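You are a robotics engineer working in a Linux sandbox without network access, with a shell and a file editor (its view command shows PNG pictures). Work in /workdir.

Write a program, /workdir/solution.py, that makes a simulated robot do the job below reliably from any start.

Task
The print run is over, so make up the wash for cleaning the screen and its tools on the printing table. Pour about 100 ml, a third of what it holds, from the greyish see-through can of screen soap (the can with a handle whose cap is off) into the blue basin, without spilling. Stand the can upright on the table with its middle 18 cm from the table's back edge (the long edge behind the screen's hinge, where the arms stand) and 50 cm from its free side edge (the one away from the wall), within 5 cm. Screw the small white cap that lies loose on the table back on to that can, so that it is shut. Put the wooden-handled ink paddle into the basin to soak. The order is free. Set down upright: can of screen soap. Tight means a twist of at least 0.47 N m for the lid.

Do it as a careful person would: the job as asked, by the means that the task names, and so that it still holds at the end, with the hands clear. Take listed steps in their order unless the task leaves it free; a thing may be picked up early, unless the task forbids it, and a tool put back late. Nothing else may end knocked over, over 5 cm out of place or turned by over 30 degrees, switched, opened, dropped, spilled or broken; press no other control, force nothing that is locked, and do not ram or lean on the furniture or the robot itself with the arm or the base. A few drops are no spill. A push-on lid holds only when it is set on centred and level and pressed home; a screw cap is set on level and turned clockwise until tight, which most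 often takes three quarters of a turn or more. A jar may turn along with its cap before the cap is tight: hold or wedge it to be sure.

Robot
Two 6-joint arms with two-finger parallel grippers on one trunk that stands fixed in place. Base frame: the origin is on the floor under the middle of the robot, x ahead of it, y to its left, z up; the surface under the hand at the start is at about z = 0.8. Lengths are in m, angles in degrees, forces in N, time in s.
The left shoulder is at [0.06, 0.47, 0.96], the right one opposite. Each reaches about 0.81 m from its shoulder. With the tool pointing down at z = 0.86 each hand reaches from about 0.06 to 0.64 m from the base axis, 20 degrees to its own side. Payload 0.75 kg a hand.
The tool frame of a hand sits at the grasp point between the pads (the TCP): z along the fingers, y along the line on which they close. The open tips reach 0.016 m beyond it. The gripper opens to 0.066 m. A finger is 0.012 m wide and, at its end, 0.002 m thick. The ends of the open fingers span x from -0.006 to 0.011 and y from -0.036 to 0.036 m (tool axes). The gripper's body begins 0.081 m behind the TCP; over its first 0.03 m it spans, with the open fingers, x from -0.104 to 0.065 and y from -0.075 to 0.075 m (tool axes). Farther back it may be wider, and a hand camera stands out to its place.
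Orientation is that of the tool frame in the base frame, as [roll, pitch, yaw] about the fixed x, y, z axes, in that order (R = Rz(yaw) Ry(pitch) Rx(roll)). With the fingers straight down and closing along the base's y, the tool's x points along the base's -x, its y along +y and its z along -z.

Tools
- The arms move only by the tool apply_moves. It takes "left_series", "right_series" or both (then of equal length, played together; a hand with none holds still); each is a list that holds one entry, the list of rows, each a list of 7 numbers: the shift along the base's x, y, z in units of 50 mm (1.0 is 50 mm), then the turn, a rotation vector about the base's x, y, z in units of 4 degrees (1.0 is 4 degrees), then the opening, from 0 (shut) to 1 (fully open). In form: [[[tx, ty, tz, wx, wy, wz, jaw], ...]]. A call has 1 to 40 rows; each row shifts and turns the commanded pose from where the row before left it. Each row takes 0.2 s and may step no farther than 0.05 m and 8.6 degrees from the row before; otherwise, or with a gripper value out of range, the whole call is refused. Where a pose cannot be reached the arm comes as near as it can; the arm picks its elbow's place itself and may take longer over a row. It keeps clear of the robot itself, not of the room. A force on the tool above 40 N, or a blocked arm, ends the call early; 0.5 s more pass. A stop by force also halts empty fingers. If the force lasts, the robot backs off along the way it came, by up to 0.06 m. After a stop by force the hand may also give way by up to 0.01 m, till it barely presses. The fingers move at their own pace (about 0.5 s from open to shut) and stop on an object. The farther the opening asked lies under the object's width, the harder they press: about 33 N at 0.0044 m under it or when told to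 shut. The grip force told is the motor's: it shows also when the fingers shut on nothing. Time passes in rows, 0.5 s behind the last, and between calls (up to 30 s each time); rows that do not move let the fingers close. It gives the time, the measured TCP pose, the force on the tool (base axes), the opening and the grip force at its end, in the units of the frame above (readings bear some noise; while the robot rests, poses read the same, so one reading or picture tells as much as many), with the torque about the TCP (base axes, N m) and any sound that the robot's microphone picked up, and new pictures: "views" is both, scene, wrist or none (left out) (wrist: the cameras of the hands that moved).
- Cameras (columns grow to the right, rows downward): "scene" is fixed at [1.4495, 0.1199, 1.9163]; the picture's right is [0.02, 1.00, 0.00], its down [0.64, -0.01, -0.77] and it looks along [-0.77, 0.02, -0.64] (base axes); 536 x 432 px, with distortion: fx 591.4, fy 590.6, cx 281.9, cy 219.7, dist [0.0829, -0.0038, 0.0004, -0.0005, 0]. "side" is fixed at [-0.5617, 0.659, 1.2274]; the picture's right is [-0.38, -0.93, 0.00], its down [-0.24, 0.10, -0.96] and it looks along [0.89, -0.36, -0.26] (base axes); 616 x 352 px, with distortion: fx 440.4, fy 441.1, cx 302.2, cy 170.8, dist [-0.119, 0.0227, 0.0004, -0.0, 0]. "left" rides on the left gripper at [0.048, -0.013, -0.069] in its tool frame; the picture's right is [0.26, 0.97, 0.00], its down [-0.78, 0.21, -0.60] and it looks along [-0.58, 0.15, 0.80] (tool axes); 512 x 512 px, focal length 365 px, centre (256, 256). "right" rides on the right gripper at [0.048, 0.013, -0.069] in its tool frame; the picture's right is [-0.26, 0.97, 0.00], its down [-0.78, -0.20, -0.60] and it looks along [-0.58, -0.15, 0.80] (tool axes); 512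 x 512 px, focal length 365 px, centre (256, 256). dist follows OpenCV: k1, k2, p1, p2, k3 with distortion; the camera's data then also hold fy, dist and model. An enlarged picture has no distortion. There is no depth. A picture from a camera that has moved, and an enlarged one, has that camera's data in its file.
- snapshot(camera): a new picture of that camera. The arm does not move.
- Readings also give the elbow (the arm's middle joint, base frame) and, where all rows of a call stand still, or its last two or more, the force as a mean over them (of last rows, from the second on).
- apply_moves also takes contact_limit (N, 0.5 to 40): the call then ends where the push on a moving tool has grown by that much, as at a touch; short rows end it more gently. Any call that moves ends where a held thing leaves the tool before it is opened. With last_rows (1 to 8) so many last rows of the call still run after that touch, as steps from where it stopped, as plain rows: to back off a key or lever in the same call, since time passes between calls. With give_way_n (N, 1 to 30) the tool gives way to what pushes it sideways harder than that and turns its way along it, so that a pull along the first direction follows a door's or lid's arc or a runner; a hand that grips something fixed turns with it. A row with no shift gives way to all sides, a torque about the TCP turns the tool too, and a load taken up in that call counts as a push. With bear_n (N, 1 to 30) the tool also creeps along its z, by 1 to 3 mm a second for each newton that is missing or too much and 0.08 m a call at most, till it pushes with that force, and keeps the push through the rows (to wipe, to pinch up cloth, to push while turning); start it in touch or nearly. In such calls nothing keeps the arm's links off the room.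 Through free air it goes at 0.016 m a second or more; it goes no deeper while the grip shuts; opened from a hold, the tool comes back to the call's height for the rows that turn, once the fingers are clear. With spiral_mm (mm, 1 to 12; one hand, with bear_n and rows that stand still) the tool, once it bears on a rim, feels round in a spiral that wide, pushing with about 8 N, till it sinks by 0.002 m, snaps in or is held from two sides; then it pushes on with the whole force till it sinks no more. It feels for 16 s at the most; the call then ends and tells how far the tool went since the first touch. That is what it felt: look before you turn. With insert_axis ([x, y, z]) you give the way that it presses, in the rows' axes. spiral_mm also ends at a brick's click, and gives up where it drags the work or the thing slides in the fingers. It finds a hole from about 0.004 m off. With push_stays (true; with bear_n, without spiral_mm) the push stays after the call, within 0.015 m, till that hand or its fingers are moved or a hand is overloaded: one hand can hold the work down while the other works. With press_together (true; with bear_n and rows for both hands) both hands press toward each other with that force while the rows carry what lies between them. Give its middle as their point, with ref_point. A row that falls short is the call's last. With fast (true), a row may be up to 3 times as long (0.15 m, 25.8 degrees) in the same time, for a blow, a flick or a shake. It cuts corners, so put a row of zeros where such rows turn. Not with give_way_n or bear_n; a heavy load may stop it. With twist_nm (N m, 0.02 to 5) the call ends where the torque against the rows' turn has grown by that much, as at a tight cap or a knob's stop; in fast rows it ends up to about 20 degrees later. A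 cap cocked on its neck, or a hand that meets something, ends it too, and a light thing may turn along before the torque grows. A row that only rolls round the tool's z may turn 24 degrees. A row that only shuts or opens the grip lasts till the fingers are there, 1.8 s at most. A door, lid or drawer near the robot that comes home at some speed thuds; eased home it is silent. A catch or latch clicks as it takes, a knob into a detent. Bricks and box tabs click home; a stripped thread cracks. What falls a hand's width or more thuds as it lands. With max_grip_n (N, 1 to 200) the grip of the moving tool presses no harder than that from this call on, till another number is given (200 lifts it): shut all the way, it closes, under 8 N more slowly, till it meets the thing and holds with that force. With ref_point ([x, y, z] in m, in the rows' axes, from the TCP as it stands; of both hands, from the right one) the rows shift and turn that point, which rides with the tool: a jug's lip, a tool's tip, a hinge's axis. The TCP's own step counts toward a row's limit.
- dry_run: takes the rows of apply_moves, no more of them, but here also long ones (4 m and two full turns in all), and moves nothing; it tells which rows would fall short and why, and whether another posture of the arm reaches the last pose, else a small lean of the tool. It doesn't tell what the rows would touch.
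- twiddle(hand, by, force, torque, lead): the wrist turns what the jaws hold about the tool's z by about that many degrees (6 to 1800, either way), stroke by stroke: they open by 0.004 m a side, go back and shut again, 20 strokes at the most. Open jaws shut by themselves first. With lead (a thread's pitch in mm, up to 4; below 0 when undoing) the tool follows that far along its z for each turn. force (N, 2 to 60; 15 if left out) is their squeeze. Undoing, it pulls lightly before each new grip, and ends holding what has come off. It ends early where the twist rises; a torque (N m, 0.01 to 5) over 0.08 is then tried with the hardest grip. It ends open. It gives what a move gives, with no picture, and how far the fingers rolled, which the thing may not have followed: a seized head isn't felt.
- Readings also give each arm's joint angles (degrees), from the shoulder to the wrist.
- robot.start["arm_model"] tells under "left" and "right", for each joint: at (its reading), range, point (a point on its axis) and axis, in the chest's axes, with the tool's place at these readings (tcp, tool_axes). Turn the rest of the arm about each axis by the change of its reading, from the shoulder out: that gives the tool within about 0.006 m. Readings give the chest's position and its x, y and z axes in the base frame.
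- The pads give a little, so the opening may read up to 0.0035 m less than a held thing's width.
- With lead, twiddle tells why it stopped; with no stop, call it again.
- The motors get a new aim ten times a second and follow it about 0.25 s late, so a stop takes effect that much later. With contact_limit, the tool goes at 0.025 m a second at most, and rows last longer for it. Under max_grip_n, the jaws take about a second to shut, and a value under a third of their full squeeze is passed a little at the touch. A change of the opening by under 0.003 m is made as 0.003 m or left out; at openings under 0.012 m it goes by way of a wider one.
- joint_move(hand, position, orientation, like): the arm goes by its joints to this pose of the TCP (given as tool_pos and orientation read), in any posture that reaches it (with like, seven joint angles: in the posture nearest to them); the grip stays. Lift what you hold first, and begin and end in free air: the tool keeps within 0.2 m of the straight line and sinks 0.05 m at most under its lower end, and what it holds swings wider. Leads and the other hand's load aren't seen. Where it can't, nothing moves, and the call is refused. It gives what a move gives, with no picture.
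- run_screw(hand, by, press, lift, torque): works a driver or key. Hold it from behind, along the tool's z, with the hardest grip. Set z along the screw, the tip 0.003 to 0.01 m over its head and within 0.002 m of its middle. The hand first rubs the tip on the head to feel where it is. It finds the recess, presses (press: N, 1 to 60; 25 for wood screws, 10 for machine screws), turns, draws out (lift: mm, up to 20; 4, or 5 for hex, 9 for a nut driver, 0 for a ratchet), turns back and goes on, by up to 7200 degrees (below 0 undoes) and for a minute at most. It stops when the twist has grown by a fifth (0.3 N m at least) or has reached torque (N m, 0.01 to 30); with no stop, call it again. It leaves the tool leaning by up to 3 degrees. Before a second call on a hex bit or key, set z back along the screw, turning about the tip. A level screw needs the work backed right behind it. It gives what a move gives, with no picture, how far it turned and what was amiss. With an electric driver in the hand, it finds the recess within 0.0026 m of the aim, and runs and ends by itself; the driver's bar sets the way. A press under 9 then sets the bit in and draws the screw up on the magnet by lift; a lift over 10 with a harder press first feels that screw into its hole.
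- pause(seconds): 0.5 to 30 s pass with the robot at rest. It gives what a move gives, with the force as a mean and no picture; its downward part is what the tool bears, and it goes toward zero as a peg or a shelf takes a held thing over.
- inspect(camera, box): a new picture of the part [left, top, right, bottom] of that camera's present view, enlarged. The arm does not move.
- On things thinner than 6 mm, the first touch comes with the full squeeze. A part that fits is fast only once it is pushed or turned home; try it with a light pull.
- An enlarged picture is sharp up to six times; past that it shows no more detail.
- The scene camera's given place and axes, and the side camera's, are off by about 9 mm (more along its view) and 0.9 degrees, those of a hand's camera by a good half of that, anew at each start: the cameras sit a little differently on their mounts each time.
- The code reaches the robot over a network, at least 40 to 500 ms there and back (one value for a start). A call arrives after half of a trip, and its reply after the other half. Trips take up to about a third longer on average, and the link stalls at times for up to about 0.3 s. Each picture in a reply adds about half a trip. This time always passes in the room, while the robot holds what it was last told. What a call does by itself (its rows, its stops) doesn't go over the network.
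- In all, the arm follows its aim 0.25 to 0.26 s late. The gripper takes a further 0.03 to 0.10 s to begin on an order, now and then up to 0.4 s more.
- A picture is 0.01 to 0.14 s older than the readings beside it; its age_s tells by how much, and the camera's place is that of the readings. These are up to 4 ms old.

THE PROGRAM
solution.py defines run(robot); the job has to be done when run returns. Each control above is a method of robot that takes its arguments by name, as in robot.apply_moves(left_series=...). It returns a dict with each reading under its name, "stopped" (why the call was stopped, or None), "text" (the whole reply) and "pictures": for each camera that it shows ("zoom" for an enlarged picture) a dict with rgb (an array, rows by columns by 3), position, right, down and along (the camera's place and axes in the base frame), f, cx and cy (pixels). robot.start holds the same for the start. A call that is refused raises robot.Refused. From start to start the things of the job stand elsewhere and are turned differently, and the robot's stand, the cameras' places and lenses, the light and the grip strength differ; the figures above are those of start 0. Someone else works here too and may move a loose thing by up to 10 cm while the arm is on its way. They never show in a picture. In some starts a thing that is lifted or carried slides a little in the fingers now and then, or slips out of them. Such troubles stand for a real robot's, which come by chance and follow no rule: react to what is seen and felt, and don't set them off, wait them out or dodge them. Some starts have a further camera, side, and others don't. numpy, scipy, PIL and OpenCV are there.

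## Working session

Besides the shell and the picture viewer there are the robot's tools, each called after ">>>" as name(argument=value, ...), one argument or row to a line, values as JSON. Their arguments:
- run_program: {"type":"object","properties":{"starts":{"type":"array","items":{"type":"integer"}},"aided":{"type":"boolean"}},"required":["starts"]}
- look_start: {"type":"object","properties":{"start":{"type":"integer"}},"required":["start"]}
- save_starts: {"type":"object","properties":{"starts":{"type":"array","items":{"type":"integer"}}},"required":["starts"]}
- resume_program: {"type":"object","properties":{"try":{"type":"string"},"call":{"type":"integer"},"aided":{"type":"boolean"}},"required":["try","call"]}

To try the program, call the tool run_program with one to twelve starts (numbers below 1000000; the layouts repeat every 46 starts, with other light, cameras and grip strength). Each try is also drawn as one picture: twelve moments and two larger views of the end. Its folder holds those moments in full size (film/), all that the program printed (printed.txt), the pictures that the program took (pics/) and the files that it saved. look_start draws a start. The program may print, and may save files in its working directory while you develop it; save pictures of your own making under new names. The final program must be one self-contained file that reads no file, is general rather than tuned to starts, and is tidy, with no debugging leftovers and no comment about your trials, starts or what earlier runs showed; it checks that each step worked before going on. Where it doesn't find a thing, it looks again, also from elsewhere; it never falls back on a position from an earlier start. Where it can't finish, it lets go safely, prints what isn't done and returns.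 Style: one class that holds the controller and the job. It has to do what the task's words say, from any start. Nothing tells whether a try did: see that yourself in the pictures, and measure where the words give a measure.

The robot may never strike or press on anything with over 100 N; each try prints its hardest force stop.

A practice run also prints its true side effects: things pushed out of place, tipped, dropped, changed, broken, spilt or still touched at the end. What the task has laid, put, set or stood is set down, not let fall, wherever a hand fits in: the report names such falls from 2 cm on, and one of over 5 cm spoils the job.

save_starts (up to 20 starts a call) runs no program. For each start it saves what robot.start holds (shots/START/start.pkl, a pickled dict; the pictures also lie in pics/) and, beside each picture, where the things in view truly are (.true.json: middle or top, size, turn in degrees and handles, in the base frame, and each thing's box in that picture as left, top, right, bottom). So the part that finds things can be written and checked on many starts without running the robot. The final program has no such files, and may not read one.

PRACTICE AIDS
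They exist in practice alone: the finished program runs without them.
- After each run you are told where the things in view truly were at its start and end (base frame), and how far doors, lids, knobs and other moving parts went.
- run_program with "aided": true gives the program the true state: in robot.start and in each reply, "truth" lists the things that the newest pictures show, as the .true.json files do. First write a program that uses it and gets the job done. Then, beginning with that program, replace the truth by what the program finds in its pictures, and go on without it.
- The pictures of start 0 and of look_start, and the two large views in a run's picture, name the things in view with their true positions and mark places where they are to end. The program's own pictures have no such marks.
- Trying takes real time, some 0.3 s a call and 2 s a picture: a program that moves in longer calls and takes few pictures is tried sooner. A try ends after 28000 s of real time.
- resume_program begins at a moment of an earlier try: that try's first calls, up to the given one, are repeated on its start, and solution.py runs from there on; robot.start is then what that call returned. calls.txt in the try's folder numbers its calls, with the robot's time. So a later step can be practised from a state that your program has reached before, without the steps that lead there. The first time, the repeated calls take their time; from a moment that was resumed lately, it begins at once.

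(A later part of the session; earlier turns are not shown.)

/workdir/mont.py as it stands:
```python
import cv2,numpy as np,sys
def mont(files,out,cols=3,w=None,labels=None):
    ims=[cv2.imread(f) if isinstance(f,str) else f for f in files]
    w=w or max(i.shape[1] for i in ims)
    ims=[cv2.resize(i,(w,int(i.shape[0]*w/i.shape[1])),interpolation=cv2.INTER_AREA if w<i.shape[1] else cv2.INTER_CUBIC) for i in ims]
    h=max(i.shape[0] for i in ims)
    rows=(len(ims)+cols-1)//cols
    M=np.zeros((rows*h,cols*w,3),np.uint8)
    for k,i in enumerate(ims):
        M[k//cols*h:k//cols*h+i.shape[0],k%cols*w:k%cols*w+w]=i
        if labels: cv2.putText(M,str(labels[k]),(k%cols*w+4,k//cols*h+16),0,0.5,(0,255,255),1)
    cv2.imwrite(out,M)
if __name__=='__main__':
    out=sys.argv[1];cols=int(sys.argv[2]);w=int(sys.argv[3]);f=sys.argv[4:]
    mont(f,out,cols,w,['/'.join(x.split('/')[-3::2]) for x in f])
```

View /workdir/v/a.png

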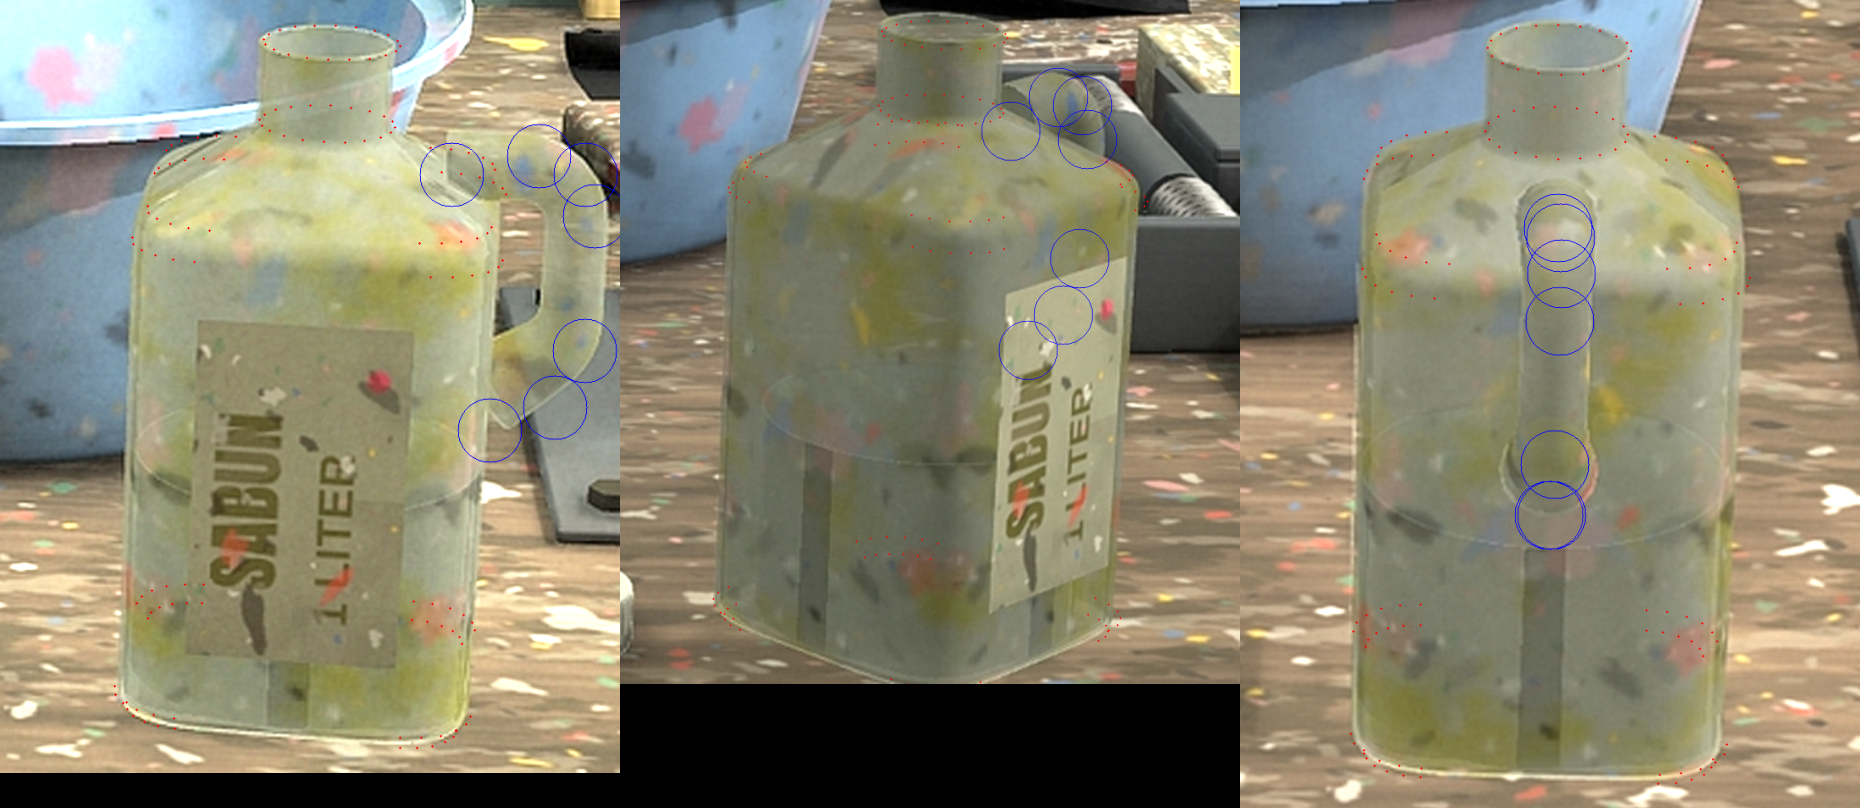

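```bash
cd /workdir; mkdir -p src; cat > src/a_head.py <<'E'
"""Make up the screen wash: pour the soap, cap the can, stand it in its place, soak the paddle.

The arms' readings are off by millimetres and degrees, so the hand cameras are located on the
speckled table top, and all poses are planned in the frame of that map. Lengths in m, angles in degrees.
"""
from types import SimpleNamespace

import cv2
import numpy as np
from scipy.ndimage import map_coordinates
from scipy.optimize import least_squares
from scipy.spatial.transform import Rotation

TABLE_Z = 0.8
UP = np.array([0.0, 0.0, 1.0])
SIDE = {"left": 1, "right": -1}

# The arm: link lengths, the upper arm's built-in bend, and the joint ranges that are used.
# The wrist always stays bent the same way, clear of its singular straight posture.
UPPER_ARM, FOREARM, HAND, UPPER_BEND = 0.3059, 0.3, 0.2, 11.31
JOINT_LOW = np.array([-170, -100, 20, -170, 12, -170])
JOINT_HIGH = np.array([170, 66, 172, 170, 122, 170])
OPENING = 0.066
TIP = 0.0168


class Trouble(Exception):
    """A step cannot be finished."""


def turn(vector):
    """Rotation matrix of a rotation vector in degrees."""
    return Rotation.from_rotvec(np.radians(vector)).as_matrix()


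def turn_of(matrix):
    return np.degrees(Rotation.from_matrix(matrix).as_rotvec())


def heading(angle):
    return np.array([np.cos(np.radians(angle)), np.sin(np.radians(angle)), 0.0])


def bearing(vector):
    return float(np.degrees(np.arctan2(vector[1], vector[0])))


def wrap(angle):
    return (angle + 180.0) % 360.0 - 180.0


def span(a, b):
    """Distance seen from above."""
    return float(np.hypot(a[0] - b[0], a[1] - b[1]))


def at_height(point, height):
    return np.array([point[0], point[1], TABLE_Z + height])


def attitude(toward, lean=0.0, roll=0.0):
    """Tool axes for fingers that point down, leaning toward a heading, the camera behind them."""
    return turn([0, 0, toward]) @ turn([0, 180 - lean, 0]) @ turn([0, 0, roll])


def shoulder(hand):
    return np.array([0.06, 0.47 * SIDE[hand], 0.96])


def joints_for(hand, p, R):
    """The six joint angles that give a tool pose, or None where the arm has none in range."""
    w = p - HAND * R[:, 2] - shoulder(hand)
    d = np.linalg.norm(w)
    if not 0.1 < d < UPPER_ARM + FOREARM:
        return None
    slope = np.degrees(np.arctan2(np.hypot(w[0], w[1]), w[2]))
    upper = slope - np.degrees(np.arccos((UPPER_ARM**2 + d * d - FOREARM**2) / (2 * UPPER_ARM * d)))
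    fore = slope + np.degrees(np.arccos((FOREARM**2 + d * d - UPPER_ARM**2) / (2 * FOREARM * d)))
    M = (turn([0, 0, bearing(w)]) @ turn([0, fore, 0])).T @ R
    wrist = np.degrees([np.arctan2(M[1, 2], M[0, 2]), np.arccos(np.clip(M[2, 2], -1, 1)),
                        np.arctan2(M[2, 1], -M[2, 0])])
    q = np.array([bearing(w), upper - UPPER_BEND, fore - upper + UPPER_BEND, *wrist])
    return q if (q > JOINT_LOW).all() and (q < JOINT_HIGH).all() else None


def pose_for(hand, q):
    """The tool pose at six joint angles."""
    base = turn([0, 0, q[0]])
    fore = base @ turn([0, q[1] + q[2], 0])
    R = fore @ turn([0, 0, q[3]]) @ turn([0, q[4], 0]) @ turn([0, 0, q[5]])
    elbow = shoulder(hand) + UPPER_ARM * (base @ turn([0, q[1] + UPPER_BEND, 0]))[:, 2]
    return elbow + FOREARM * fore[:, 2] + HAND * R[:, 2], R


def between(a, b, step, step_turn):
    """Evenly spaced poses from after a up to b."""
    shift, swing = b[0] - a[0], turn_of(b[1] @ a[1].T)
    count = int(max(1, np.ceil(np.linalg.norm(shift) / step), np.ceil(np.linalg.norm(swing) / step_turn)))
    return [(a[0] + shift * k / count, turn(swing * k / count) @ a[1]) for k in range(1, count + 1)]


def margin_along(hand, poses):
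    """How far (degrees) the joints stay inside their ranges on straight ways through the poses."""
    fine = poses[:1] + [pose for a, b in zip(poses, poses[1:]) for pose in between(a, b, 0.03, 8.0)]
    least, before = 180.0, None
    for p, R in fine:
        q = joints_for(hand, p, R)
        if q is None or (before is not None and np.abs(q - before).max() > 40):
            return -1.0
        least, before = min(least, (q - JOINT_LOW).min(), (JOINT_HIGH - q).min()), q
    return least


def camera(picture):
    u, _, v = np.linalg.svd(np.column_stack([picture["right"], picture["down"], picture["along"]]))
    return SimpleNamespace(p=np.array(picture["position"], float), R=u @ v, f=picture["f"],
                           c=np.array([picture["cx"], picture["cy"]]) - 0.5, rgb=picture["rgb"])


def placed(cam, p, R):
    return SimpleNamespace(**{**vars(cam), "p": p, "R": R})


def nudged(cam, x):
    return placed(cam, cam.p + x[:3], turn(x[3:]) @ cam.R)


def project(cam, points):
    local = (points - cam.p) @ cam.R
    return cam.c + cam.f * local[..., :2] / np.maximum(local[..., 2:], 1e-3)


def on_plane(cam, pixels, height=0.0):
    """Where the rays of pixels meet the level plane at a height over the table."""
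    flat = (pixels - cam.c) / cam.f
    rays = np.concatenate([flat, np.ones_like(flat[..., :1])], -1) @ cam.R.T
    return cam.p + rays * (TABLE_Z + height - cam.p[2]) / np.minimum(rays[..., 2:], -1e-3)


def sample(image, pixels, outside=None):
    """Bilinear values of a one-channel image."""
    mode = {"mode": "nearest"} if outside is None else {"cval": outside}
    return map_coordinates(image, [pixels[..., 1], pixels[..., 0]], order=1, output=np.float32, **mode)


def blur(image, sigma):
    return cv2.GaussianBlur(image, (0, 0), sigma)


def grid(x0, x1, y0, y1, step, height=0.0):
    """Points of a level raster: rows along x, columns along y."""
    x, y = np.meshgrid(np.arange(x0, x1, step), np.arange(y0, y1, step), indexing="ij")
    return np.dstack([x, y, np.full_like(x, TABLE_Z + height)])


def rectify(cam, image, points):
    """An image of the camera resampled at a raster of points, and where those are in view."""
    pixels = project(cam, points).astype(np.float32)
    seen = cv2.remap(cam.clear, pixels, None, cv2.INTER_NEAREST) > 0
    return cv2.remap(image, pixels, None, cv2.INTER_LINEAR), seen


def finger_corners(side, width):
    """Outline of a finger in tool axes: root and tip of its near edge, tip and root of its far edge."""
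    y = side * width / 2
    near, far = np.array([0.0079, y + side * 0.0022, TIP]), np.array([-0.0019, y, TIP])
    return np.array([near + 0.06 * np.array([0.2153, side * 0.3959, -1]), near,
                     far, far + 0.075 * np.array([-0.3425, side * 0.091, -1])])


def table_features(cam, step=0.001):
    """Pixels, descriptors and supposed places of the speckles that a picture shows on the table."""
    points = grid(0.22, 0.70, max(-0.6, cam.p[1] - 0.45), min(0.7, cam.p[1] + 0.45), step)
    height = cam.p[2] - TABLE_Z
    grey = cv2.cvtColor(cam.rgb, cv2.COLOR_RGB2GRAY).astype(np.float32)
    flat, seen = rectify(cam, blur(grey, max(0.3, 0.35 * step * cam.f / height)), points)
    seen &= np.linalg.norm(points - cam.p, axis=2) < min(0.65, 3.2 * height)
    mask = cv2.erode(seen.astype(np.uint8), np.ones((7, 7), np.uint8))
    weight = mask.astype(np.float32)
    mean = blur(flat * weight, 15) / (blur(weight, 15) + 1e-3)
    flat = np.where(seen, np.clip(100 * flat / (mean + 1), 0, 255), 100).astype(np.uint8)
    sift = cv2.SIFT_create(contrastThreshold=0.015)
    spots = {(round(k.pt[0], 1), round(k.pt[1], 1)): k for k in sift.detect(flat, mask)}
    for spot in spots.values():
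        spot.angle = 0
    spots, words = sift.compute(flat, list(spots.values()))
    if not spots:
        return SimpleNamespace(pixels=np.zeros((0, 2)), words=np.zeros((0, 128), np.float32), places=np.zeros((0, 3)))
    places = points[0, 0] + step * np.array([[k.pt[1] - 0.25, k.pt[0] - 0.25, 0] for k in spots])
    return SimpleNamespace(pixels=project(cam, places), words=words, places=places)


def match_features(a, b, reach=0.08):
    """Index pairs of features that are alike, near each other and agree with one plane."""
    none = np.zeros(0, int), np.zeros(0, int)
    if min(len(a.words), len(b.words)) < 15:
        return none
    pa, pb = a.places[:, :2].astype(np.float32), b.places[:, :2].astype(np.float32)
    pairs = []
    for start in range(0, len(pa), 400):
        rows = slice(start, start + 400)
        cost = (a.words[rows] ** 2).sum(1)[:, None] + (b.words**2).sum(1) - 2 * a.words[rows] @ b.words.T
        cost[np.hypot(pa[rows, :1] - pb[:, 0], pa[rows, 1:] - pb[:, 1]) > reach] = 1e9
        best, least = cost.argmin(1), cost.min(1)
        cost[np.hypot(pb[best, :1] - pb[:, 0], pb[best, 1:] - pb[:, 1]) < 0.004] = 1e9
        good = np.flatnonzero((least < 0.64 * cost.min(1)) & (least < 1e8))
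        pairs.append(np.column_stack([good + start, best[good]]))
    i, j = np.vstack(pairs).T
    if len(i) < 15:
        return none
    plane, agree = cv2.findHomography(pa[i], pb[j], cv2.RANSAC, 0.0012)
    if plane is None or agree.sum() < 15:
        return none
    return i[agree.ravel() > 0], j[agree.ravel() > 0]


E
cat > src/b_motion.py <<'E'
class WashJob:
    def __init__(self, robot):
        self.robot = robot
        self.state = dict(robot.start)
        self.aim = {hand: self.reading(hand) for hand in SIDE}
        self.jaw = {hand: 1.0 for hand in SIDE}
        self.error = {hand: (np.zeros(3), np.eye(3)) for hand in SIDE}
        self.mount = {hand: None for hand in SIDE}
        self.map = None
        self.done = []

    # ---- moving ----

    def call(self, name, **arguments):
        reply = getattr(self.robot, name)(**arguments)
        self.state.update(reply)
        return reply

    def reading(self, hand):
        angles = self.state[hand + "_orientation"]
        return np.array(self.state[hand + "_tool_pos"]), Rotation.from_euler("xyz", angles, degrees=True).as_matrix()

    def width(self, hand):
        return self.state[hand + "_gripper_width"]

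    def joints(self, hand):
        return np.delete(self.state[hand + "_joint angles"], 2) * [-SIDE[hand], 1, 1, -SIDE[hand], 1, -SIDE[hand]]

    def as_true(self, hand, pose):
        shift, swing = self.error[hand]
        return pose[0] + shift, swing @ pose[1]

    def as_read(self, hand, pose):
        shift, swing = self.error[hand]
        return pose[0] - shift, swing.T @ pose[1]

    def where(self, hand):
        return self.as_true(hand, self.reading(hand))

    def margin(self, hand, poses):
        return margin_along(hand, [self.as_read(hand, pose) for pose in poses])

    def play(self, hand, aims, rest=0, **options):
        """Command one row for each aim (in the readings' frame). True if nothing ended it early."""
        rows, (p, R) = [], self.aim[hand]
        for p_next, R_next in aims:
            rows.append([*map(float, (p_next - p) / 0.05), *map(float, turn_of(R_next @ R.T) / 4), self.jaw[hand]])
            p, R = p_next, R_next
        rows += [[0.0] * 6 + [self.jaw[hand]]] * rest
        for start in range(0, len(rows), 40):
            reply = self.call("apply_moves", **{hand + "_series": [rows[start:start + 40]]}, **options)
            if reply["stopped"] or "out of reach" in reply["text"]:
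                self.aim[hand] = self.reading(hand)
                return False
        self.aim[hand] = p, R
        return True

    def follow(self, hand, poses, step=0.025, step_turn=6.0, **options):
        """Go straight from pose to pose."""
        aims = [self.aim[hand]]
        for pose in poses:
            aims += between(aims[-1], self.as_read(hand, pose), step, step_turn)
        return self.play(hand, aims[1:], **options)

    def shift(self, hand, by, **options):
        p, R = self.as_true(hand, self.aim[hand])
        return self.follow(hand, [(p + by, R)], **options)

    def travel(self, hand, pose, rest=0):
        """Take an empty hand to a pose by turning its joints evenly, arching over the things on the table."""
        goal = self.as_read(hand, pose)
        start, end = self.joints(hand), joints_for(hand, *goal)
        if end is None:
            raise Trouble(f"the {hand} arm cannot reach a place")
        floor = min(self.reading(hand)[0][2], goal[0][2], TABLE_Z + 0.24) - 0.01
        shares = np.linspace(0, 1, int(np.abs(end - start).max() / 2) + 2)[1:]
        for arch in (0, 4, 8, 12, 18, 25):
            way = [pose_for(hand, start + t * (end - start) - [0, arch * np.sin(np.pi * t), 0, 0, 0, 0]) for t in shares]
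            if min(p[2] for p, _ in way) > floor:
                break
        aims = [self.aim[hand]]
        for now, following in zip(way, way[1:] + [None]):
            if following is None or len(between(aims[-1], following, 0.045, 8.0)) > 1:
                aims += between(aims[-1], now, 0.045, 8.0)
        if not self.play(hand, aims[1:], rest=rest):
            raise Trouble(f"the {hand} arm was stopped on its way")

    def settle(self, hand, pose, within=0.0015, tries=3):
        """Take out what sag and friction leave between the hand and a pose."""
        for _ in range(tries):
            p, R = self.where(hand)
            miss, swing = pose[0] - p, turn_of(pose[1] @ R.T)
            if np.linalg.norm(miss) < within and np.linalg.norm(swing) < 1.0:
                break
            p, R = self.as_true(hand, self.aim[hand])
            self.follow(hand, [(p + 0.8 * miss, turn(0.8 * swing) @ R)], rest=1)

    def grip(self, hand, opening, **options):
        """Open or shut the fingers; gives the width at which they end."""
        self.jaw[hand] = float(np.clip(opening / OPENING, 0, 1))
        self.play(hand, [], rest=4, **options)
        return self.width(hand)

    def park(self, hand):
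        self.travel(hand, (np.array([0.27, 0.45 * SIDE[hand], 1.12]), attitude(0)))

    # ---- locating the hand cameras ----

    def picture(self, hand):
        """A picture of a hand camera, placed in the tool's axes, with its fingers masked."""
        cam = camera(self.call("snapshot", camera=hand)["pictures"][hand])
        p, R = self.reading(hand)
        cam = placed(cam, *(self.mount[hand] or (R.T @ (cam.p - p), R.T @ cam.R)))
        cam.hand, cam.reading, cam.width = hand, (p, R), self.width(hand)
        return self.masked(cam)

    @staticmethod
    def masked(cam):
        cam.clear = np.ones(cam.rgb.shape[:2], np.uint8)
        for side in (-1, 1):
            corners = finger_corners(side, cam.width)
            roots = corners[[0, 3]] + [0, side * 0.03, 0]
            outline = cv2.convexHull(project(cam, np.vstack([corners, roots])).astype(np.int32))
            cv2.fillConvexPoly(cam.clear, outline, 0)
        cam.clear = cv2.erode(cam.clear, np.ones((9, 9), np.uint8), borderValue=0)
        return cam

    def in_room(self, cam):
        p, R = self.as_true(cam.hand, cam.reading)
        return placed(cam, p + R @ cam.p, R @ cam.R)

    def learn_error(self, cam):
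        """From a located picture: how far its hand truly is from where it was read."""
        mount_p, mount_R = self.mount[cam.hand]
        R = cam.R @ mount_R.T
        self.error[cam.hand] = cam.p - R @ mount_p - cam.reading[0], R @ cam.reading[1].T

    def learn_mount(self, pictures):
        """Find how a camera sits on its hand from the outline of the open fingers."""
        cam = pictures[0]
        shade = blur(np.mean([np.log(c.rgb.mean(2) + 10) for c in pictures], 0).astype(np.float32), 0.8)
        points, onward = [], []
        for side in (-1, 1):
            root, near, far, far_root = finger_corners(side, OPENING)
            for a, b, first, last in ((root, near, 0.63, 0.97), (near, far, 0.3, 0.85), (far, far_root, 0.03, 0.53)):
                points += [a + t * (b - a) for t in np.linspace(first, last, 12)]
                onward += [side * (b - a) * 1e-3] * 12
        points, onward = np.array(points), np.array(onward)
        along = project(cam, points + onward) - project(cam, points)
        out = along[:, ::-1] * [-1, 1] / np.linalg.norm(along, axis=1)[:, None]
        shifts = np.mgrid[-16:17:2, -16:17:2, -16:17:2].reshape(3, -1).T * 1e-3
        pixels = project(cam, points - shifts[:, None])
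        contrast = np.clip(sample(shade, pixels + 4 * out) - sample(shade, pixels - 4 * out), -0.5, 0.5)
        x = np.r_[shifts[contrast.mean(1).argmax()], 0, 0, 0]
        for reach in (9, 5, 3):
            steps = np.arange(-reach, reach + 0.1, 0.25)
            probes = project(nudged(cam, x), points)[:, None] + out[:, None] * steps[:, None]
            rise = sample(shade, probes + 0.7 * out[:, None]) - sample(shade, probes - 0.7 * out[:, None])
            edge, sure = probes[np.arange(len(points)), rise.argmax(1)], rise.max(1) > 0.1
            spread = np.array([0.005] * 3 + [0.3] * 3)
            x = least_squares(lambda x: np.r_[2 * sure * ((project(nudged(cam, x), points) - edge) * out).sum(1), x / spread],
                              x, x_scale=spread, loss="soft_l1").x
        cam = nudged(cam, x)
        self.mount[cam.hand] = cam.p, cam.R

    def build_map(self, cams):
        """Fit the places of overlapping pictures to each other and keep their speckles as a map."""
        features = [table_features(cam) for cam in cams]
        links = []
        for a in range(len(cams)):
            for b in range(a):
                i, j = match_features(features[a], features[b])
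                keep = slice(None, None, len(i) // 60 + 1)
                if len(i) >= 25:
                    links.append((a, b, features[a].pixels[i[keep]], features[b].pixels[j[keep]]))
        spread = np.tile([0.005] * 3 + [4.0] * 3, len(cams))

        def misses(x):
            moved = [nudged(cam, part) for cam, part in zip(cams, x.reshape(-1, 6))]
            return [(project(moved[b], on_plane(moved[a], ua)) - ub).ravel() for a, b, ua, ub in links]

        x = np.zeros(len(spread))
        while links:
            x = least_squares(lambda x: np.concatenate(misses(x) + [x / spread]), x, x_scale=spread, max_nfev=20).x
            sizes = [np.sqrt(np.mean(miss**2)) for miss in misses(x)]
            if max(sizes) < 1.2:
                break
            del links[int(np.argmax(sizes))]
        linked = sorted({k for link in links for k in link[:2]})
        if {cams[k].hand for k in linked} != set(SIDE):
            raise Trouble("the hand cameras do not make out the table top")
        cams = [nudged(cam, part) for cam, part in zip(cams, x.reshape(-1, 6))]
        self.map = SimpleNamespace(words=np.vstack([features[k].words for k in linked]),
                                   places=np.vstack([on_plane(cams[k], features[k].pixels) for k in linked]))
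        for k in linked:
            self.learn_error(cams[k])
        return [cams[k] for k in linked]

    def look(self, hand):
        """A picture located on the map; where the table shows, it renews the hand's error."""
        cam = self.in_room(self.picture(hand))
        found = table_features(cam)
        i, j = match_features(found, self.map, reach=0.04)
        cam.located = False
        if len(i) >= 20:
            spread = np.array([0.004] * 3 + [1.5] * 3)
            x = np.zeros(6)
            for loss in ("linear", "soft_l1"):
                fit = least_squares(lambda x: np.r_[(project(nudged(cam, x), self.map.places[j]) - found.pixels[i]).ravel(),
                                                    x / spread], x, x_scale=spread, loss=loss)
                x = fit.x
            if np.median(np.abs(fit.fun)) < 1.5 and np.abs(x / spread).max() < 5:
                cam = nudged(cam, x)
                cam.located, cam.matches = True, len(i)
                self.learn_error(cam)
        return cam

    def survey(self):
        """Look over the table with both hands; calibrate their cameras and map the table."""
        pictures = []
        for hand in SIDE:
            self.park(hand)
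        for hand, side in SIDE.items():
            taken = []
            for x, y, z, toward, lean in SURVEY:
                self.travel(hand, (np.array([x, side * y, z]), attitude(side * toward, lean)), rest=2)
                taken.append(self.picture(hand))
            self.learn_mount(taken)
            pictures += [self.in_room(self.masked(placed(cam, *self.mount[hand]))) for cam in taken]
            self.park(hand)
        return self.build_map(pictures)

E
cat > src/a_const.py <<'E'
# Places from which the left hand looks over the table (x, y, z, heading, lean); the right one mirrors them.
SURVEY = [(0.26, 0.36, 1.16, -10, -12), (0.28, 0.12, 1.12, -15, -8), (0.40, 0.14, 1.07, -30, -8),
          (0.45, 0.30, 1.08, -75, -5)]


E
cat > dev.py <<'E'
import pickle, time as _time, traceback
np.set_printoptions(precision=4,suppress=True,linewidth=200)
class Dev(WashJob):
    def __init__(s,robot):
        s.log=[]; s.notes=[]; s.T={}; s.t0=_time.time()
        for t in robot.start.get('truth',[]): s.T[t['name'].split()[-1]]=t
        super().__init__(robot)
    def call(s,name,**a):
        r=super().call(name,**a); s.log.append((name,a,r))
        for t in r.get('truth',[]): s.T[t['name'].split()[-1]]=t
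        extra=[l for l in r['text'].split('\n') if not l.startswith(('left_','right_','chest','time_s','left joints','right joints'))]
        if name not in('snapshot','inspect') and (extra or r['stopped']): s.note('  !',name,r['stopped'],extra)
        return r
    def note(s,*a):
        s.notes.append('[%d %.0f] '%(len(s.log),s.state['time_s'])+' '.join(str(np.round(x,4)) if isinstance(x,(np.ndarray,float)) else str(x) for x in a))
    def look(s,hand):
        c=super().look(hand); s.log.append(('cam',None,c)) if False else None
        s.cams.append((len(s.log),c))
        s.note('look',hand,getattr(c,'matches',0),np.round(s.error[hand][0]*1e3,1),np.round(turn_of(s.error[hand][1]),1)); return c
    cams=[]
    def st(s,h,tag=''):
        S=s.state; s.note(tag,h,'p',s.where(h)[0],'lag',np.round((s.reading(h)[0]-s.aim[h][0])*1e3,1),np.round(turn_of(s.reading(h)[1]@s.aim[h][1].T),1),'F',S[h+'_ft_force'],'T',S[h+'_ft_torque'],'w',S[h+'_gripper_width'],S[h+'_finger_force'],'q',np.round(s.joints(h)).astype(int))
    def tr(s,n):
        t=s.T[n]; s.note('TRUE',n,t['centre'],t.get('yaw'),t.get('tilt'),{k:v for k,v in t.items() if k not in('name','centre','size','yaw','tilt','box')})
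    def true_can(s):
        t=s.T['soap']; return at_height(np.array(t['centre'])-0.0145*heading(t['yaw']),0),t['yaw']
    def zoom(s,cam,P,half):
        pic=s.robot.start['pictures'].get(cam) or s.pics0[cam]; c=camera(pic); u,v=project(c,np.array(P)); H,W=c.rgb.shape[:2]
        hw=min(half*c.f/np.linalg.norm(P-c.p),W/2-1); hh=hw*H/W; u=np.clip(u,hw,W-hw); v=np.clip(v,hh,H-hh)
        return s.call('inspect',camera=cam,box=[int(u-hw),int(v-hh),int(u+hw),int(v+hh)])
    def dump(s):
        open('notes.txt','w').write('\n'.join(s.notes)+'\n')
        pickle.dump(dict(log=s.log,cams=s.cams,start=s.robot.start,vars={k:v for k,v in vars(s).items() if k not in('robot','log','notes','cams')}),open('log.pkl','wb'))
def run(robot):
    s=Dev(robot)
    try: experiment(s)
    except Exception: s.note(traceback.format_exc()); print(traceback.format_exc()[-700:])
    s.dump()
E
cat > mk.sh <<'E'
#!/bin/bash
cd /workdir; cat src/a_head.py > solution.py; for f in src/a_const.py src/b_*.py; do cat $f >> solution.py; done
if [ -n "$1" ]; then cat dev.py $1 >> solution.py; else cat src/z_run.py >> solution.py; fi
python3 -c "import ast;ast.parse(open('solution.py').read())"; cp solution.py cur.py
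E
chmod +x mk.sh; cat > e4.py <<'E'
def can_hold(axis,yaw,lean,tilt=0):
    Rc=turn([0,0,yaw])@turn([0,-tilt,0])
    return axis+Rc@np.array([0.0615,0,0.108]),Rc@attitude(180,lean)
def pour_pose(lip,yaw,lean,tilt):
    Rc=turn([0,0,yaw])@turn([0,-tilt,0])
    return can_hold(lip-Rc@np.array([-0.016,0,0.163]),yaw,lean,tilt)
def lip_h(t): return 0.113+0.025+0.163*max(0,np.cos(np.radians(t)))+0.03*np.sin(np.radians(t))
def experiment(s):
    s.views=s.survey()
    for c in s.views:
        s.learn_error(c); s.note(c.hand,np.round(s.error[c.hand][0]*1e3,1),np.round(turn_of(s.error[c.hand][1]),1))
    axis,yaw=s.true_can(); lean=45
    p,R=can_hold(axis,yaw,lean); h='left'
    s.travel(h,(p-0.07*R[:,2]+0.08*UP,R)); s.follow(h,[(p-0.06*R[:,2],R)],rest=2); s.look(h)
    s.follow(h,[(p,R)],step=0.012,rest=1); s.settle(h,(p,R)); s.st(h); s.look(h)
    s.grip(h,0); s.st(h,'shut'); s.look(h); s.tr('soap')
    s.shift(h,0.05*UP,step=0.012,rest=2); s.st(h,'up'); s.look(h); s.tr('soap')
    s.shift(h,0.10*UP,rest=2); s.st(h,'up'); s.look(h); s.tr('soap')
    b=np.array(s.T['basin']['centre']); best=[]
    for y in range(-180,180,15):
        way=[s.where(h)]+[pour_pose(at_height(b+0.02*heading(y),lip_h(t)),y,lean,t) for t in range(0,111,10)]
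        best.append((round(s.margin(h,way)),y))
    s.note(best); y=max(best)[1]
    P=lambda t:pour_pose(at_height(b+0.02*heading(y),lip_h(t)),y,lean,t)
    s.follow(h,[P(0)],rest=2); s.look(h); s.tr('soap')
    prev=0
    for t in(30,50,60,66,72,76,80,84,88,92,96):
        s.follow(h,[P(x) for x in np.linspace(prev,t,5)[1:]],step_turn=3,rest=4); prev=t
        s.st(h,t); s.call('snapshot',camera='left'); s.zoom('scene',b+0.07*UP,0.2); s.tr('soap')
    s.follow(h,[P(x) for x in range(90,-1,-10)],rest=2); s.look(h); s.tr('soap'); s.zoom('scene',b,0.2)
    s.follow(h,[(p+0.15*UP,R),(p+0.01*UP,R)],rest=2); s.look(h); s.tr('soap')
    s.shift(h,-0.015*UP,step=0.005,rest=2); s.st(h); s.grip(h,0.066); s.follow(h,[(p-0.06*R[:,2],R)],rest=2); s.look(h); s.tr('soap')
E
./mk.sh e4.py; python3 -c "
from cur import *
for x,y,z,t,l in SURVEY: print(joints_for('left',np.array([x,y,z]),attitude(t,l)))
print(joints_for('left',np.array([0.3329, 0.2544, 1.1199]),attitude(0)), joints_for('right',np.array([0.2822, -0.0657, 1.1184]),attitude(0)))"
```

```text
[-25.9426 -14.7108  87.1995  -3.7441 119.0104 -17.4291]
[-55.3492  17.6629  54.7919  -5.6412 113.5566 -42.3336]
[-43.3667  33.2739  39.2315  -2.0389 115.2665 -14.1118]
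[-25.3418  15.9869  64.9216   3.8987 102.3053  50.3825]
[-38.3099  -1.2194  79.9296   0.     101.2898 -38.3099] [ 61.2072  25.6172  42.0773  -0.     112.3055  61.2072]
```

>>> run_program(
  starts=[0],
  aided=true,
)

```text
start 0: the program ran to its end; ended at 117 s after 76 calls; force stops 0; side effects: cleaner can tipped; basin was pushed out of place; picture: runs/008_start0/film.png
truly, at the start (base frame, m): can of screen soap middle [0.466, 0.038, 0.881], turned 152.0 degrees; blue basin middle [0.418, 0.407, 0.856], turned -77.0 degrees; back strip of the printing table top [0.395, 0.18, 0.8], turned 90.0 degrees; ink paddle middle [0.322, 0.0, 0.806], turned -101.0 degrees; lid middle [0.42, -0.06, 0.808], turned 90.0 degrees
truly, at the end (base frame, m): can of screen soap middle [0.462, 0.072, 0.862], turned -70.0 degrees; blue basin middle [0.452, 0.102, 0.856], turned -103.0 degrees; back strip of the printing table top [0.395, 0.18, 0.8], turned 90.0 degrees; ink paddle middle [0.314, -0.011, 0.806], turned -90.0 degrees; lid middle [0.42, -0.06, 0.808], turned 90.0 degrees; pink squeegee middle [0.681, -0.171, 0.81], turned -74.0 degrees; clear tape on the mesh middle [0.785, 0.2, 0.811], its own corners [[0.797, 0.075, 0.811], [0.797, 0.325, 0.811], [0.773, 0.325, 0.811], [0.773, 0.075, 0.811]], 100% lying open; roll of grey tape middle [0.572, -0.3, 0.812], turned 90.0 degrees; strip of yellow tape middle [0.714, 0.377, 0.846], turned 76.0 degrees
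```

```bash
cd /workdir; R=$(ls -d runs/* | tail -1); echo $R; cut -c1-230 $R/notes.txt
```

```text
runs/008_start0
[20 33] left [-1.1 -0.1  1.6] [ 0.1  0.  -0.8]
[20 33] left [-0.7 -1.2  1.7] [ 0.3 -0.  -0.7]
[20 33] left [-0.5 -2.2  0.8] [ 0.2 -0.  -0.6]
[20 33] left [ 0.2 -1.6  1. ] [-0.3 -0.2 -0.6]
[20 33] right [ 3.5 -9.6  0.3] [-5.4 -1.8 -1.9]
[20 33] right [ 5.4 -4.  -0.6] [-4.2 -3.7 -1.9]
[20 33] right [ 3.6 -4.1 -0.2] [-4.6 -3.  -2. ]
[20 33] right [ 3.2 -6.6  1.7] [-4.7 -2.  -1.3]
[23 42] look left 258 [ 1.8 -2.8  0.1] [ 0.6 -0.4  0.4]
[25 46]  left p [0.4241 0.0608 0.9074] lag [-3.8  4.  -1.9] [ 0.1  0.3 -0.3] F [-7.2, 11.1, 2.3] T [0.24, -0.01, 0.25] w 0.066 0.2 q [-55  22 103  53  22 -71]
[26 46] look left 100 [ 2.4 -2.9 -0. ] [ 0.6 -0.6  0.5]
[27 49] shut left p [0.425  0.06   0.9072] lag [-3.5  3.3 -2. ] [-0.1  0.1 -0.1] F [-5.3, 9.6, 2.5] T [-0.44, 0.22, -0.28] w 0.0177 32.9 q [-55  22 103  54  22 -72]
[28 49] look left 112 [ 2.5 -2.8  0.2] [ 0.6 -0.5  0.5]
[28 49] TRUE soap [0.467, 0.039, 0.882] 150.0 0 {'foot_top_z': [0.8, 0.963]}
[29 52] up left p [0.4247 0.0616 0.9309] lag [ -3.9   4.8 -28.5] [ 2.2  2.  -0.3] F [3.7, -1.7, -11.0] T [-0.31, 0.09, -0.21] w 0.0177 33.4 q [-54  20  99  40  28 -56]
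[30 52] look left 188 [ 2.  -2.9  0. ] [ 0.6 -0.4  0.4]
[30 52] TRUE soap [0.462, 0.044, 0.893] 151.0 16 {'foot_top_z': [0.798, 0.987]}
[31 54] up left p [0.4276 0.0555 1.028 ] lag [ -0.5  -1.2 -31.2] [ 2.4  2.1 -0.4] F [1.2, -1.5, -12.7] T [-0.26, -0.22, -0.16] w 0.0177 32.9 q [-54  14  87  26  42 -40]
[32 54] look left 120 [ 1.1 -2.7  0.4] [ 0.6 -0.3  0.3]
[32 54] TRUE soap [0.444, 0.05, 0.969] 151.0 57 {'foot_top_z': [0.876, 1.062]}
[32 54] [(-1, -180), (-1, -165), (-1, -150), (-1, -135), (8, -120), (19, -105), (10, -90), (-1, -75), (-1, -60), (-1, -45), (-1, -30), (-1, -15), (-1, 0), (-1, 15), (-1, 30), (-1, 45), (1, 60), (12, 75), (16, 90), (5, 105), (-1, 1
[34 60] look left 0 [ 1.1 -2.7  0.4] [ 0.6 -0.3  0.3]
[34 60] TRUE soap [0.393, 0.329, 0.984] -104.0 63 {'foot_top_z': [0.895, 1.073]}
[35 64] 30 left p [0.3891 0.2946 1.071 ] lag [  0.7  -1.7 -14.3] [ 2.6  1.6 -0.1] F [1.2, -3.0, -9.7] T [0.2, -0.03, 0.08] w 0.0177 32.8 q [ -36    7   81   15  100 -108]
[37 64] TRUE soap [0.384, 0.295, 1.01] -96.0 77 {'foot_top_z': [0.933, 1.086]}
[38 68] 50 left p [0.3914 0.2979 1.0789] lag [  2.4  -1.  -10.9] [2.3 1.7 0.3] F [15.6, -7.9, 3.1] T [0.37, 0.26, 0.01] w 0.0177 32.8 q [ -25    3   82   -4   96 -100]
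[40 68] TRUE soap [0.385, 0.292, 1.019] -97.0 79 {'foot_top_z': [0.945, 1.093]}
[41 72] 60 left p [0.3937 0.3036 1.075 ] lag [  3.2  -0.7 -10.1] [2.3 1.6 0.5] F [14.3, -5.7, 1.2] T [0.38, 0.27, -0.04] w 0.0177 32.9 q [-19   2  86 -14  93 -95]
[43 72] TRUE soap [0.387, 0.296, 1.017] -99.0 78 {'foot_top_z': [0.942, 1.092]}
[44 75] 66 left p [0.3943 0.3103 1.0701] lag [  2.6   1.6 -10. ] [1.8 1.7 0.1] F [16.4, -4.9, 1.7] T [0.34, 0.33, -0.14] w 0.0177 32.7 q [-14   2  88 -20  92 -90]
[46 75] TRUE soap [0.388, 0.301, 1.013] -100.0 78 {'foot_top_z': [0.939, 1.088]}
[47 78] 72 left p [0.395  0.3155 1.0647] lag [ 1.9  1.5 -8.9] [1.9 1.3 0.2] F [13.9, -1.9, 1.6] T [0.34, 0.34, -0.1] w 0.0177 33.2 q [-11   2  91 -26  91 -86]
[49 78] TRUE soap [0.389, 0.305, 1.009] -102.0 78 {'foot_top_z': [0.935, 1.084]}
[50 81] 76 left p [0.3953 0.3198 1.0626] lag [ 1.1  1.8 -5.8] [1.7 0.8 0.2] F [7.8, -1.0, 0.4] T [0.29, 0.02, -0.04] w 0.0177 33.2 q [ -8   2  93 -30  91 -82]
[52 81] TRUE soap [0.389, 0.308, 1.008] -105.0 78 {'foot_top_z': [0.934, 1.082]}
[53 84] 80 left p [0.395  0.3245 1.0606] lag [-0.3  2.1 -2. ] [2.  0.2 0.2] F [4.3, -0.8, 2.6] T [0.29, 0.28, -0.19] w 0.0177 33.3 q [ -6   2  94 -33  91 -79]
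[55 84] TRUE soap [0.39, 0.312, 1.007] -107.0 78 {'foot_top_z': [0.933, 1.081]}
[56 87] 84 left p [0.3958 0.329  1.0567] lag [-0.8  2.   0.5] [ 1.5 -0.3  0.3] F [1.1, -1.2, 1.7] T [0.31, 0.05, -0.02] w 0.0177 33.2 q [ -3   2  96 -37  91 -76]
[58 87] TRUE soap [0.391, 0.316, 1.004] -110.0 78 {'foot_top_z': [0.93, 1.079]}
[59 90] 88 left p [0.3978 0.3341 1.0484] lag [-0.1  2.1 -0.8] [ 1.6 -0.4  0.3] F [-1.7, -1.7, -1.2] T [0.32, -0.39, 0.24] w 0.0177 33.2 q [ -1   4  98 -40  91 -72]
[61 90] TRUE soap [0.393, 0.321, 0.997] -110.0 78 {'foot_top_z': [0.923, 1.072]}
[62 94] 92 left p [0.3993 0.339  1.0474] lag [-0.   1.8  0.1] [ 1.7 -0.3  0.3] F [0.3, -2.0, 0.4] T [0.35, -0.32, 0.3] w 0.0177 32.6 q [  2   5  98 -44  92 -69]
[64 94] TRUE soap [0.394, 0.325, 0.997] -110.0 78 {'foot_top_z': [0.923, 1.071]}
[65 97] 96 left p [0.4012 0.3445 1.0491] lag [ 0.4  1.8 -1.5] [ 1.9 -0.4  0.3] F [-1.3, -1.7, -0.7] T [0.39, -0.3, 0.33] w 0.0177 32.9 q [  4   6  98 -46  94 -67]
[67 97] TRUE soap [0.396, 0.33, 1.0] -111.0 78 {'foot_top_z': [0.926, 1.074]}
[69 103] look left 0 [ 1.1 -2.7  0.4] [ 0.6 -0.3  0.3]
[69 103] TRUE soap [0.4, 0.348, 0.996] -106.0 34 {'foot_top_z': [0.896, 1.096]}
[72 110] look left 0 [ 1.1 -2.7  0.4] [ 0.6 -0.3  0.3]
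[72 110] TRUE soap [0.453, 0.046, 0.899] 150.0 47 {'foot_top_z': [0.801, 0.997]}
[73 112]  left p [0.4302 0.0563 0.9517] lag [ 5.7 -3.8 48.7] [-4.  -3.7 -0.6] F [-7.4, 6.9, 30.4] T [0.32, 0.0, 0.43] w 0.0177 33.1 q [-54  18 102  56  22 -72]
[76 116] look left 0 [ 1.1 -2.7  0.4] [ 0.6 -0.3  0.3]
[76 116] TRUE soap [0.462, 0.072, 0.862] -70.0 90 {'foot_top_z': [0.803, 0.92]}
```

```bash
cd /workdir; R=runs/008_start0; ls $R/pics | grep png | tr '\n' ' '; L=($(ls $R/pics/*left.png)); Z=($(ls $R/pics/*zoom.png)); python3 mont.py v/a.png 4 400 ${L[5]} ${L[7]} ${L[8]} ${L[9]} ${Z[0]} ${Z[1]} ${Z[10]} ${Z[11]}
```

```text
000_left.png 000_right.png 000_scene.png 000_side.png 005_left.png 007_left.png 010_left.png 012_left.png 016_right.png 018_right.png 021_right.png 023_right.png 029_left.png 033_left.png 035_left.png 038_left.png 040_left.png 043_left.png 045_left.png 046_zoom.png 049_left.png 050_zoom.png 053_left.png 054_zoom.png 056_left.png 057_zoom.png 060_left.png 061_zoom.png 063_left.png 064_zoom.png 067_left.png 068_zoom.png 070_left.png 071_zoom.png 074_left.png 075_zoom.png 077_left.png 078_zoom.png 081_left.png 082_zoom.png 085_left.png 086_zoom.png 089_left.png 094_left.png 
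```

View /workdir/v/a.png

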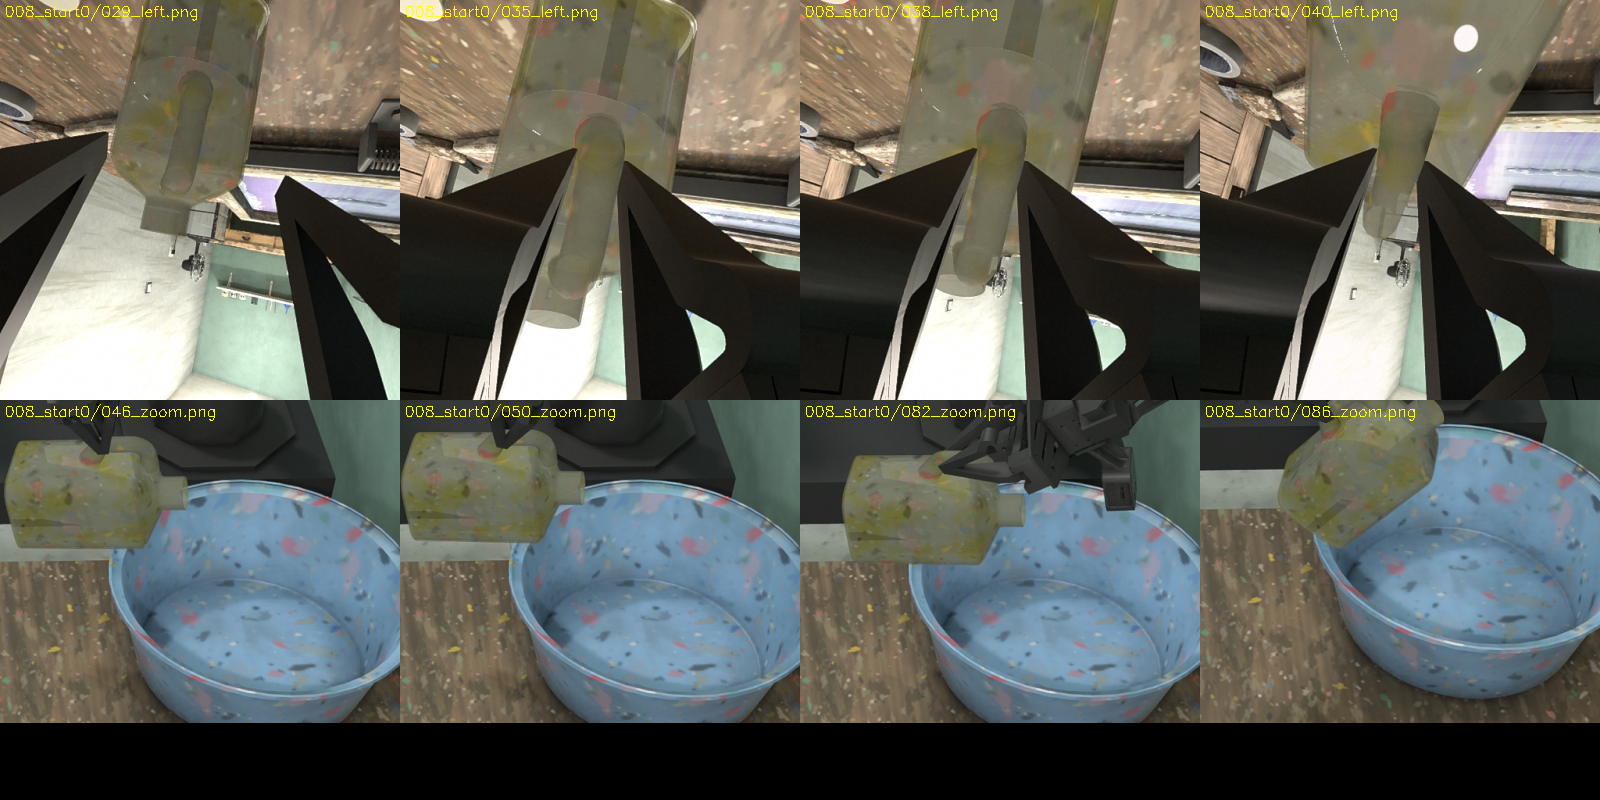

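```bash
cd /workdir; cat > e5.py <<'E'
def experiment(s):
    h='left'; s.error[h]=(np.array([0.002,-0.0028,0]),turn([0.6,-0.5,0.4]))
    def see(): s.call('snapshot',camera='left'); s.tr('soap')
    for lean,x,z in((8,.063,.112),(5,.063,.098),(25,.058,.10),(45,.056,.130),(20,.056,.092),(35,.045,.135)):
        axis,yaw=s.true_can(); Rc=turn([0,0,yaw]); p=axis+Rc@np.array([x,0,z]); R=Rc@attitude(180,lean)
        s.note('=====',lean,x,z)
        s.travel(h,(p-0.06*R[:,2]+0.02*UP,R)); s.follow(h,[(p-0.04*R[:,2],R),(p,R)],step=0.012,rest=1); s.settle(h,(p,R))
        s.grip(h,0); s.st(h,'shut')
        s.shift(h,0.05*UP,step=0.012,rest=4); s.st(h,'up'); see()
        s.shift(h,-0.05*UP,step=0.012,rest=1); s.grip(h,0.066); s.follow(h,[(p-0.06*R[:,2]+0.02*UP,R)]); s.call('snapshot',camera='left')
E
./mk.sh e5.py; cat > last.sh <<'E'
#!/bin/bash
cd /workdir; R=$(ls -dt runs/* | head -1); echo $R; grep -E "${1:-.}" $R/notes.txt | cut -c1-${2:-200}
E
chmod +x last.sh
```

```text
(no output)
```

>>> run_program(
  starts=[0],
  aided=true,
)

```text
start 0: the program ran to its end; ended at 109 s after 67 calls; force stops 0; side effects: none; picture: runs/009_start0/film.png
truly, at the start (base frame, m): can of screen soap middle [0.466, 0.038, 0.881], turned 152.0 degrees; blue basin middle [0.418, 0.407, 0.856], turned -77.0 degrees; back strip of the printing table top [0.395, 0.18, 0.8], turned 90.0 degrees; ink paddle middle [0.322, 0.0, 0.806], turned -101.0 degrees; lid middle [0.42, -0.06, 0.808], turned 90.0 degrees
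truly, at the end (base frame, m): can of screen soap middle [0.463, 0.053, 0.881], turned 123.0 degrees; blue basin middle [0.418, 0.407, 0.856], turned -77.0 degrees; back strip of the printing table top [0.395, 0.18, 0.8], turned 90.0 degrees; ink paddle middle [0.322, 0.0, 0.806], turned -101.0 degrees; lid middle [0.42, -0.06, 0.808], turned 90.0 degrees; clear tape on the mesh middle [0.785, 0.2, 0.811], its own corners [[0.797, 0.075, 0.811], [0.797, 0.325, 0.811], [0.773, 0.325, 0.811], [0.773, 0.075, 0.811]], 100% lying open; pink squeegee middle [0.681, -0.171, 0.81], turned -74.0 degrees; strip of yellow tape middle [0.714, 0.377, 0.846], turned 76.0 degrees
```

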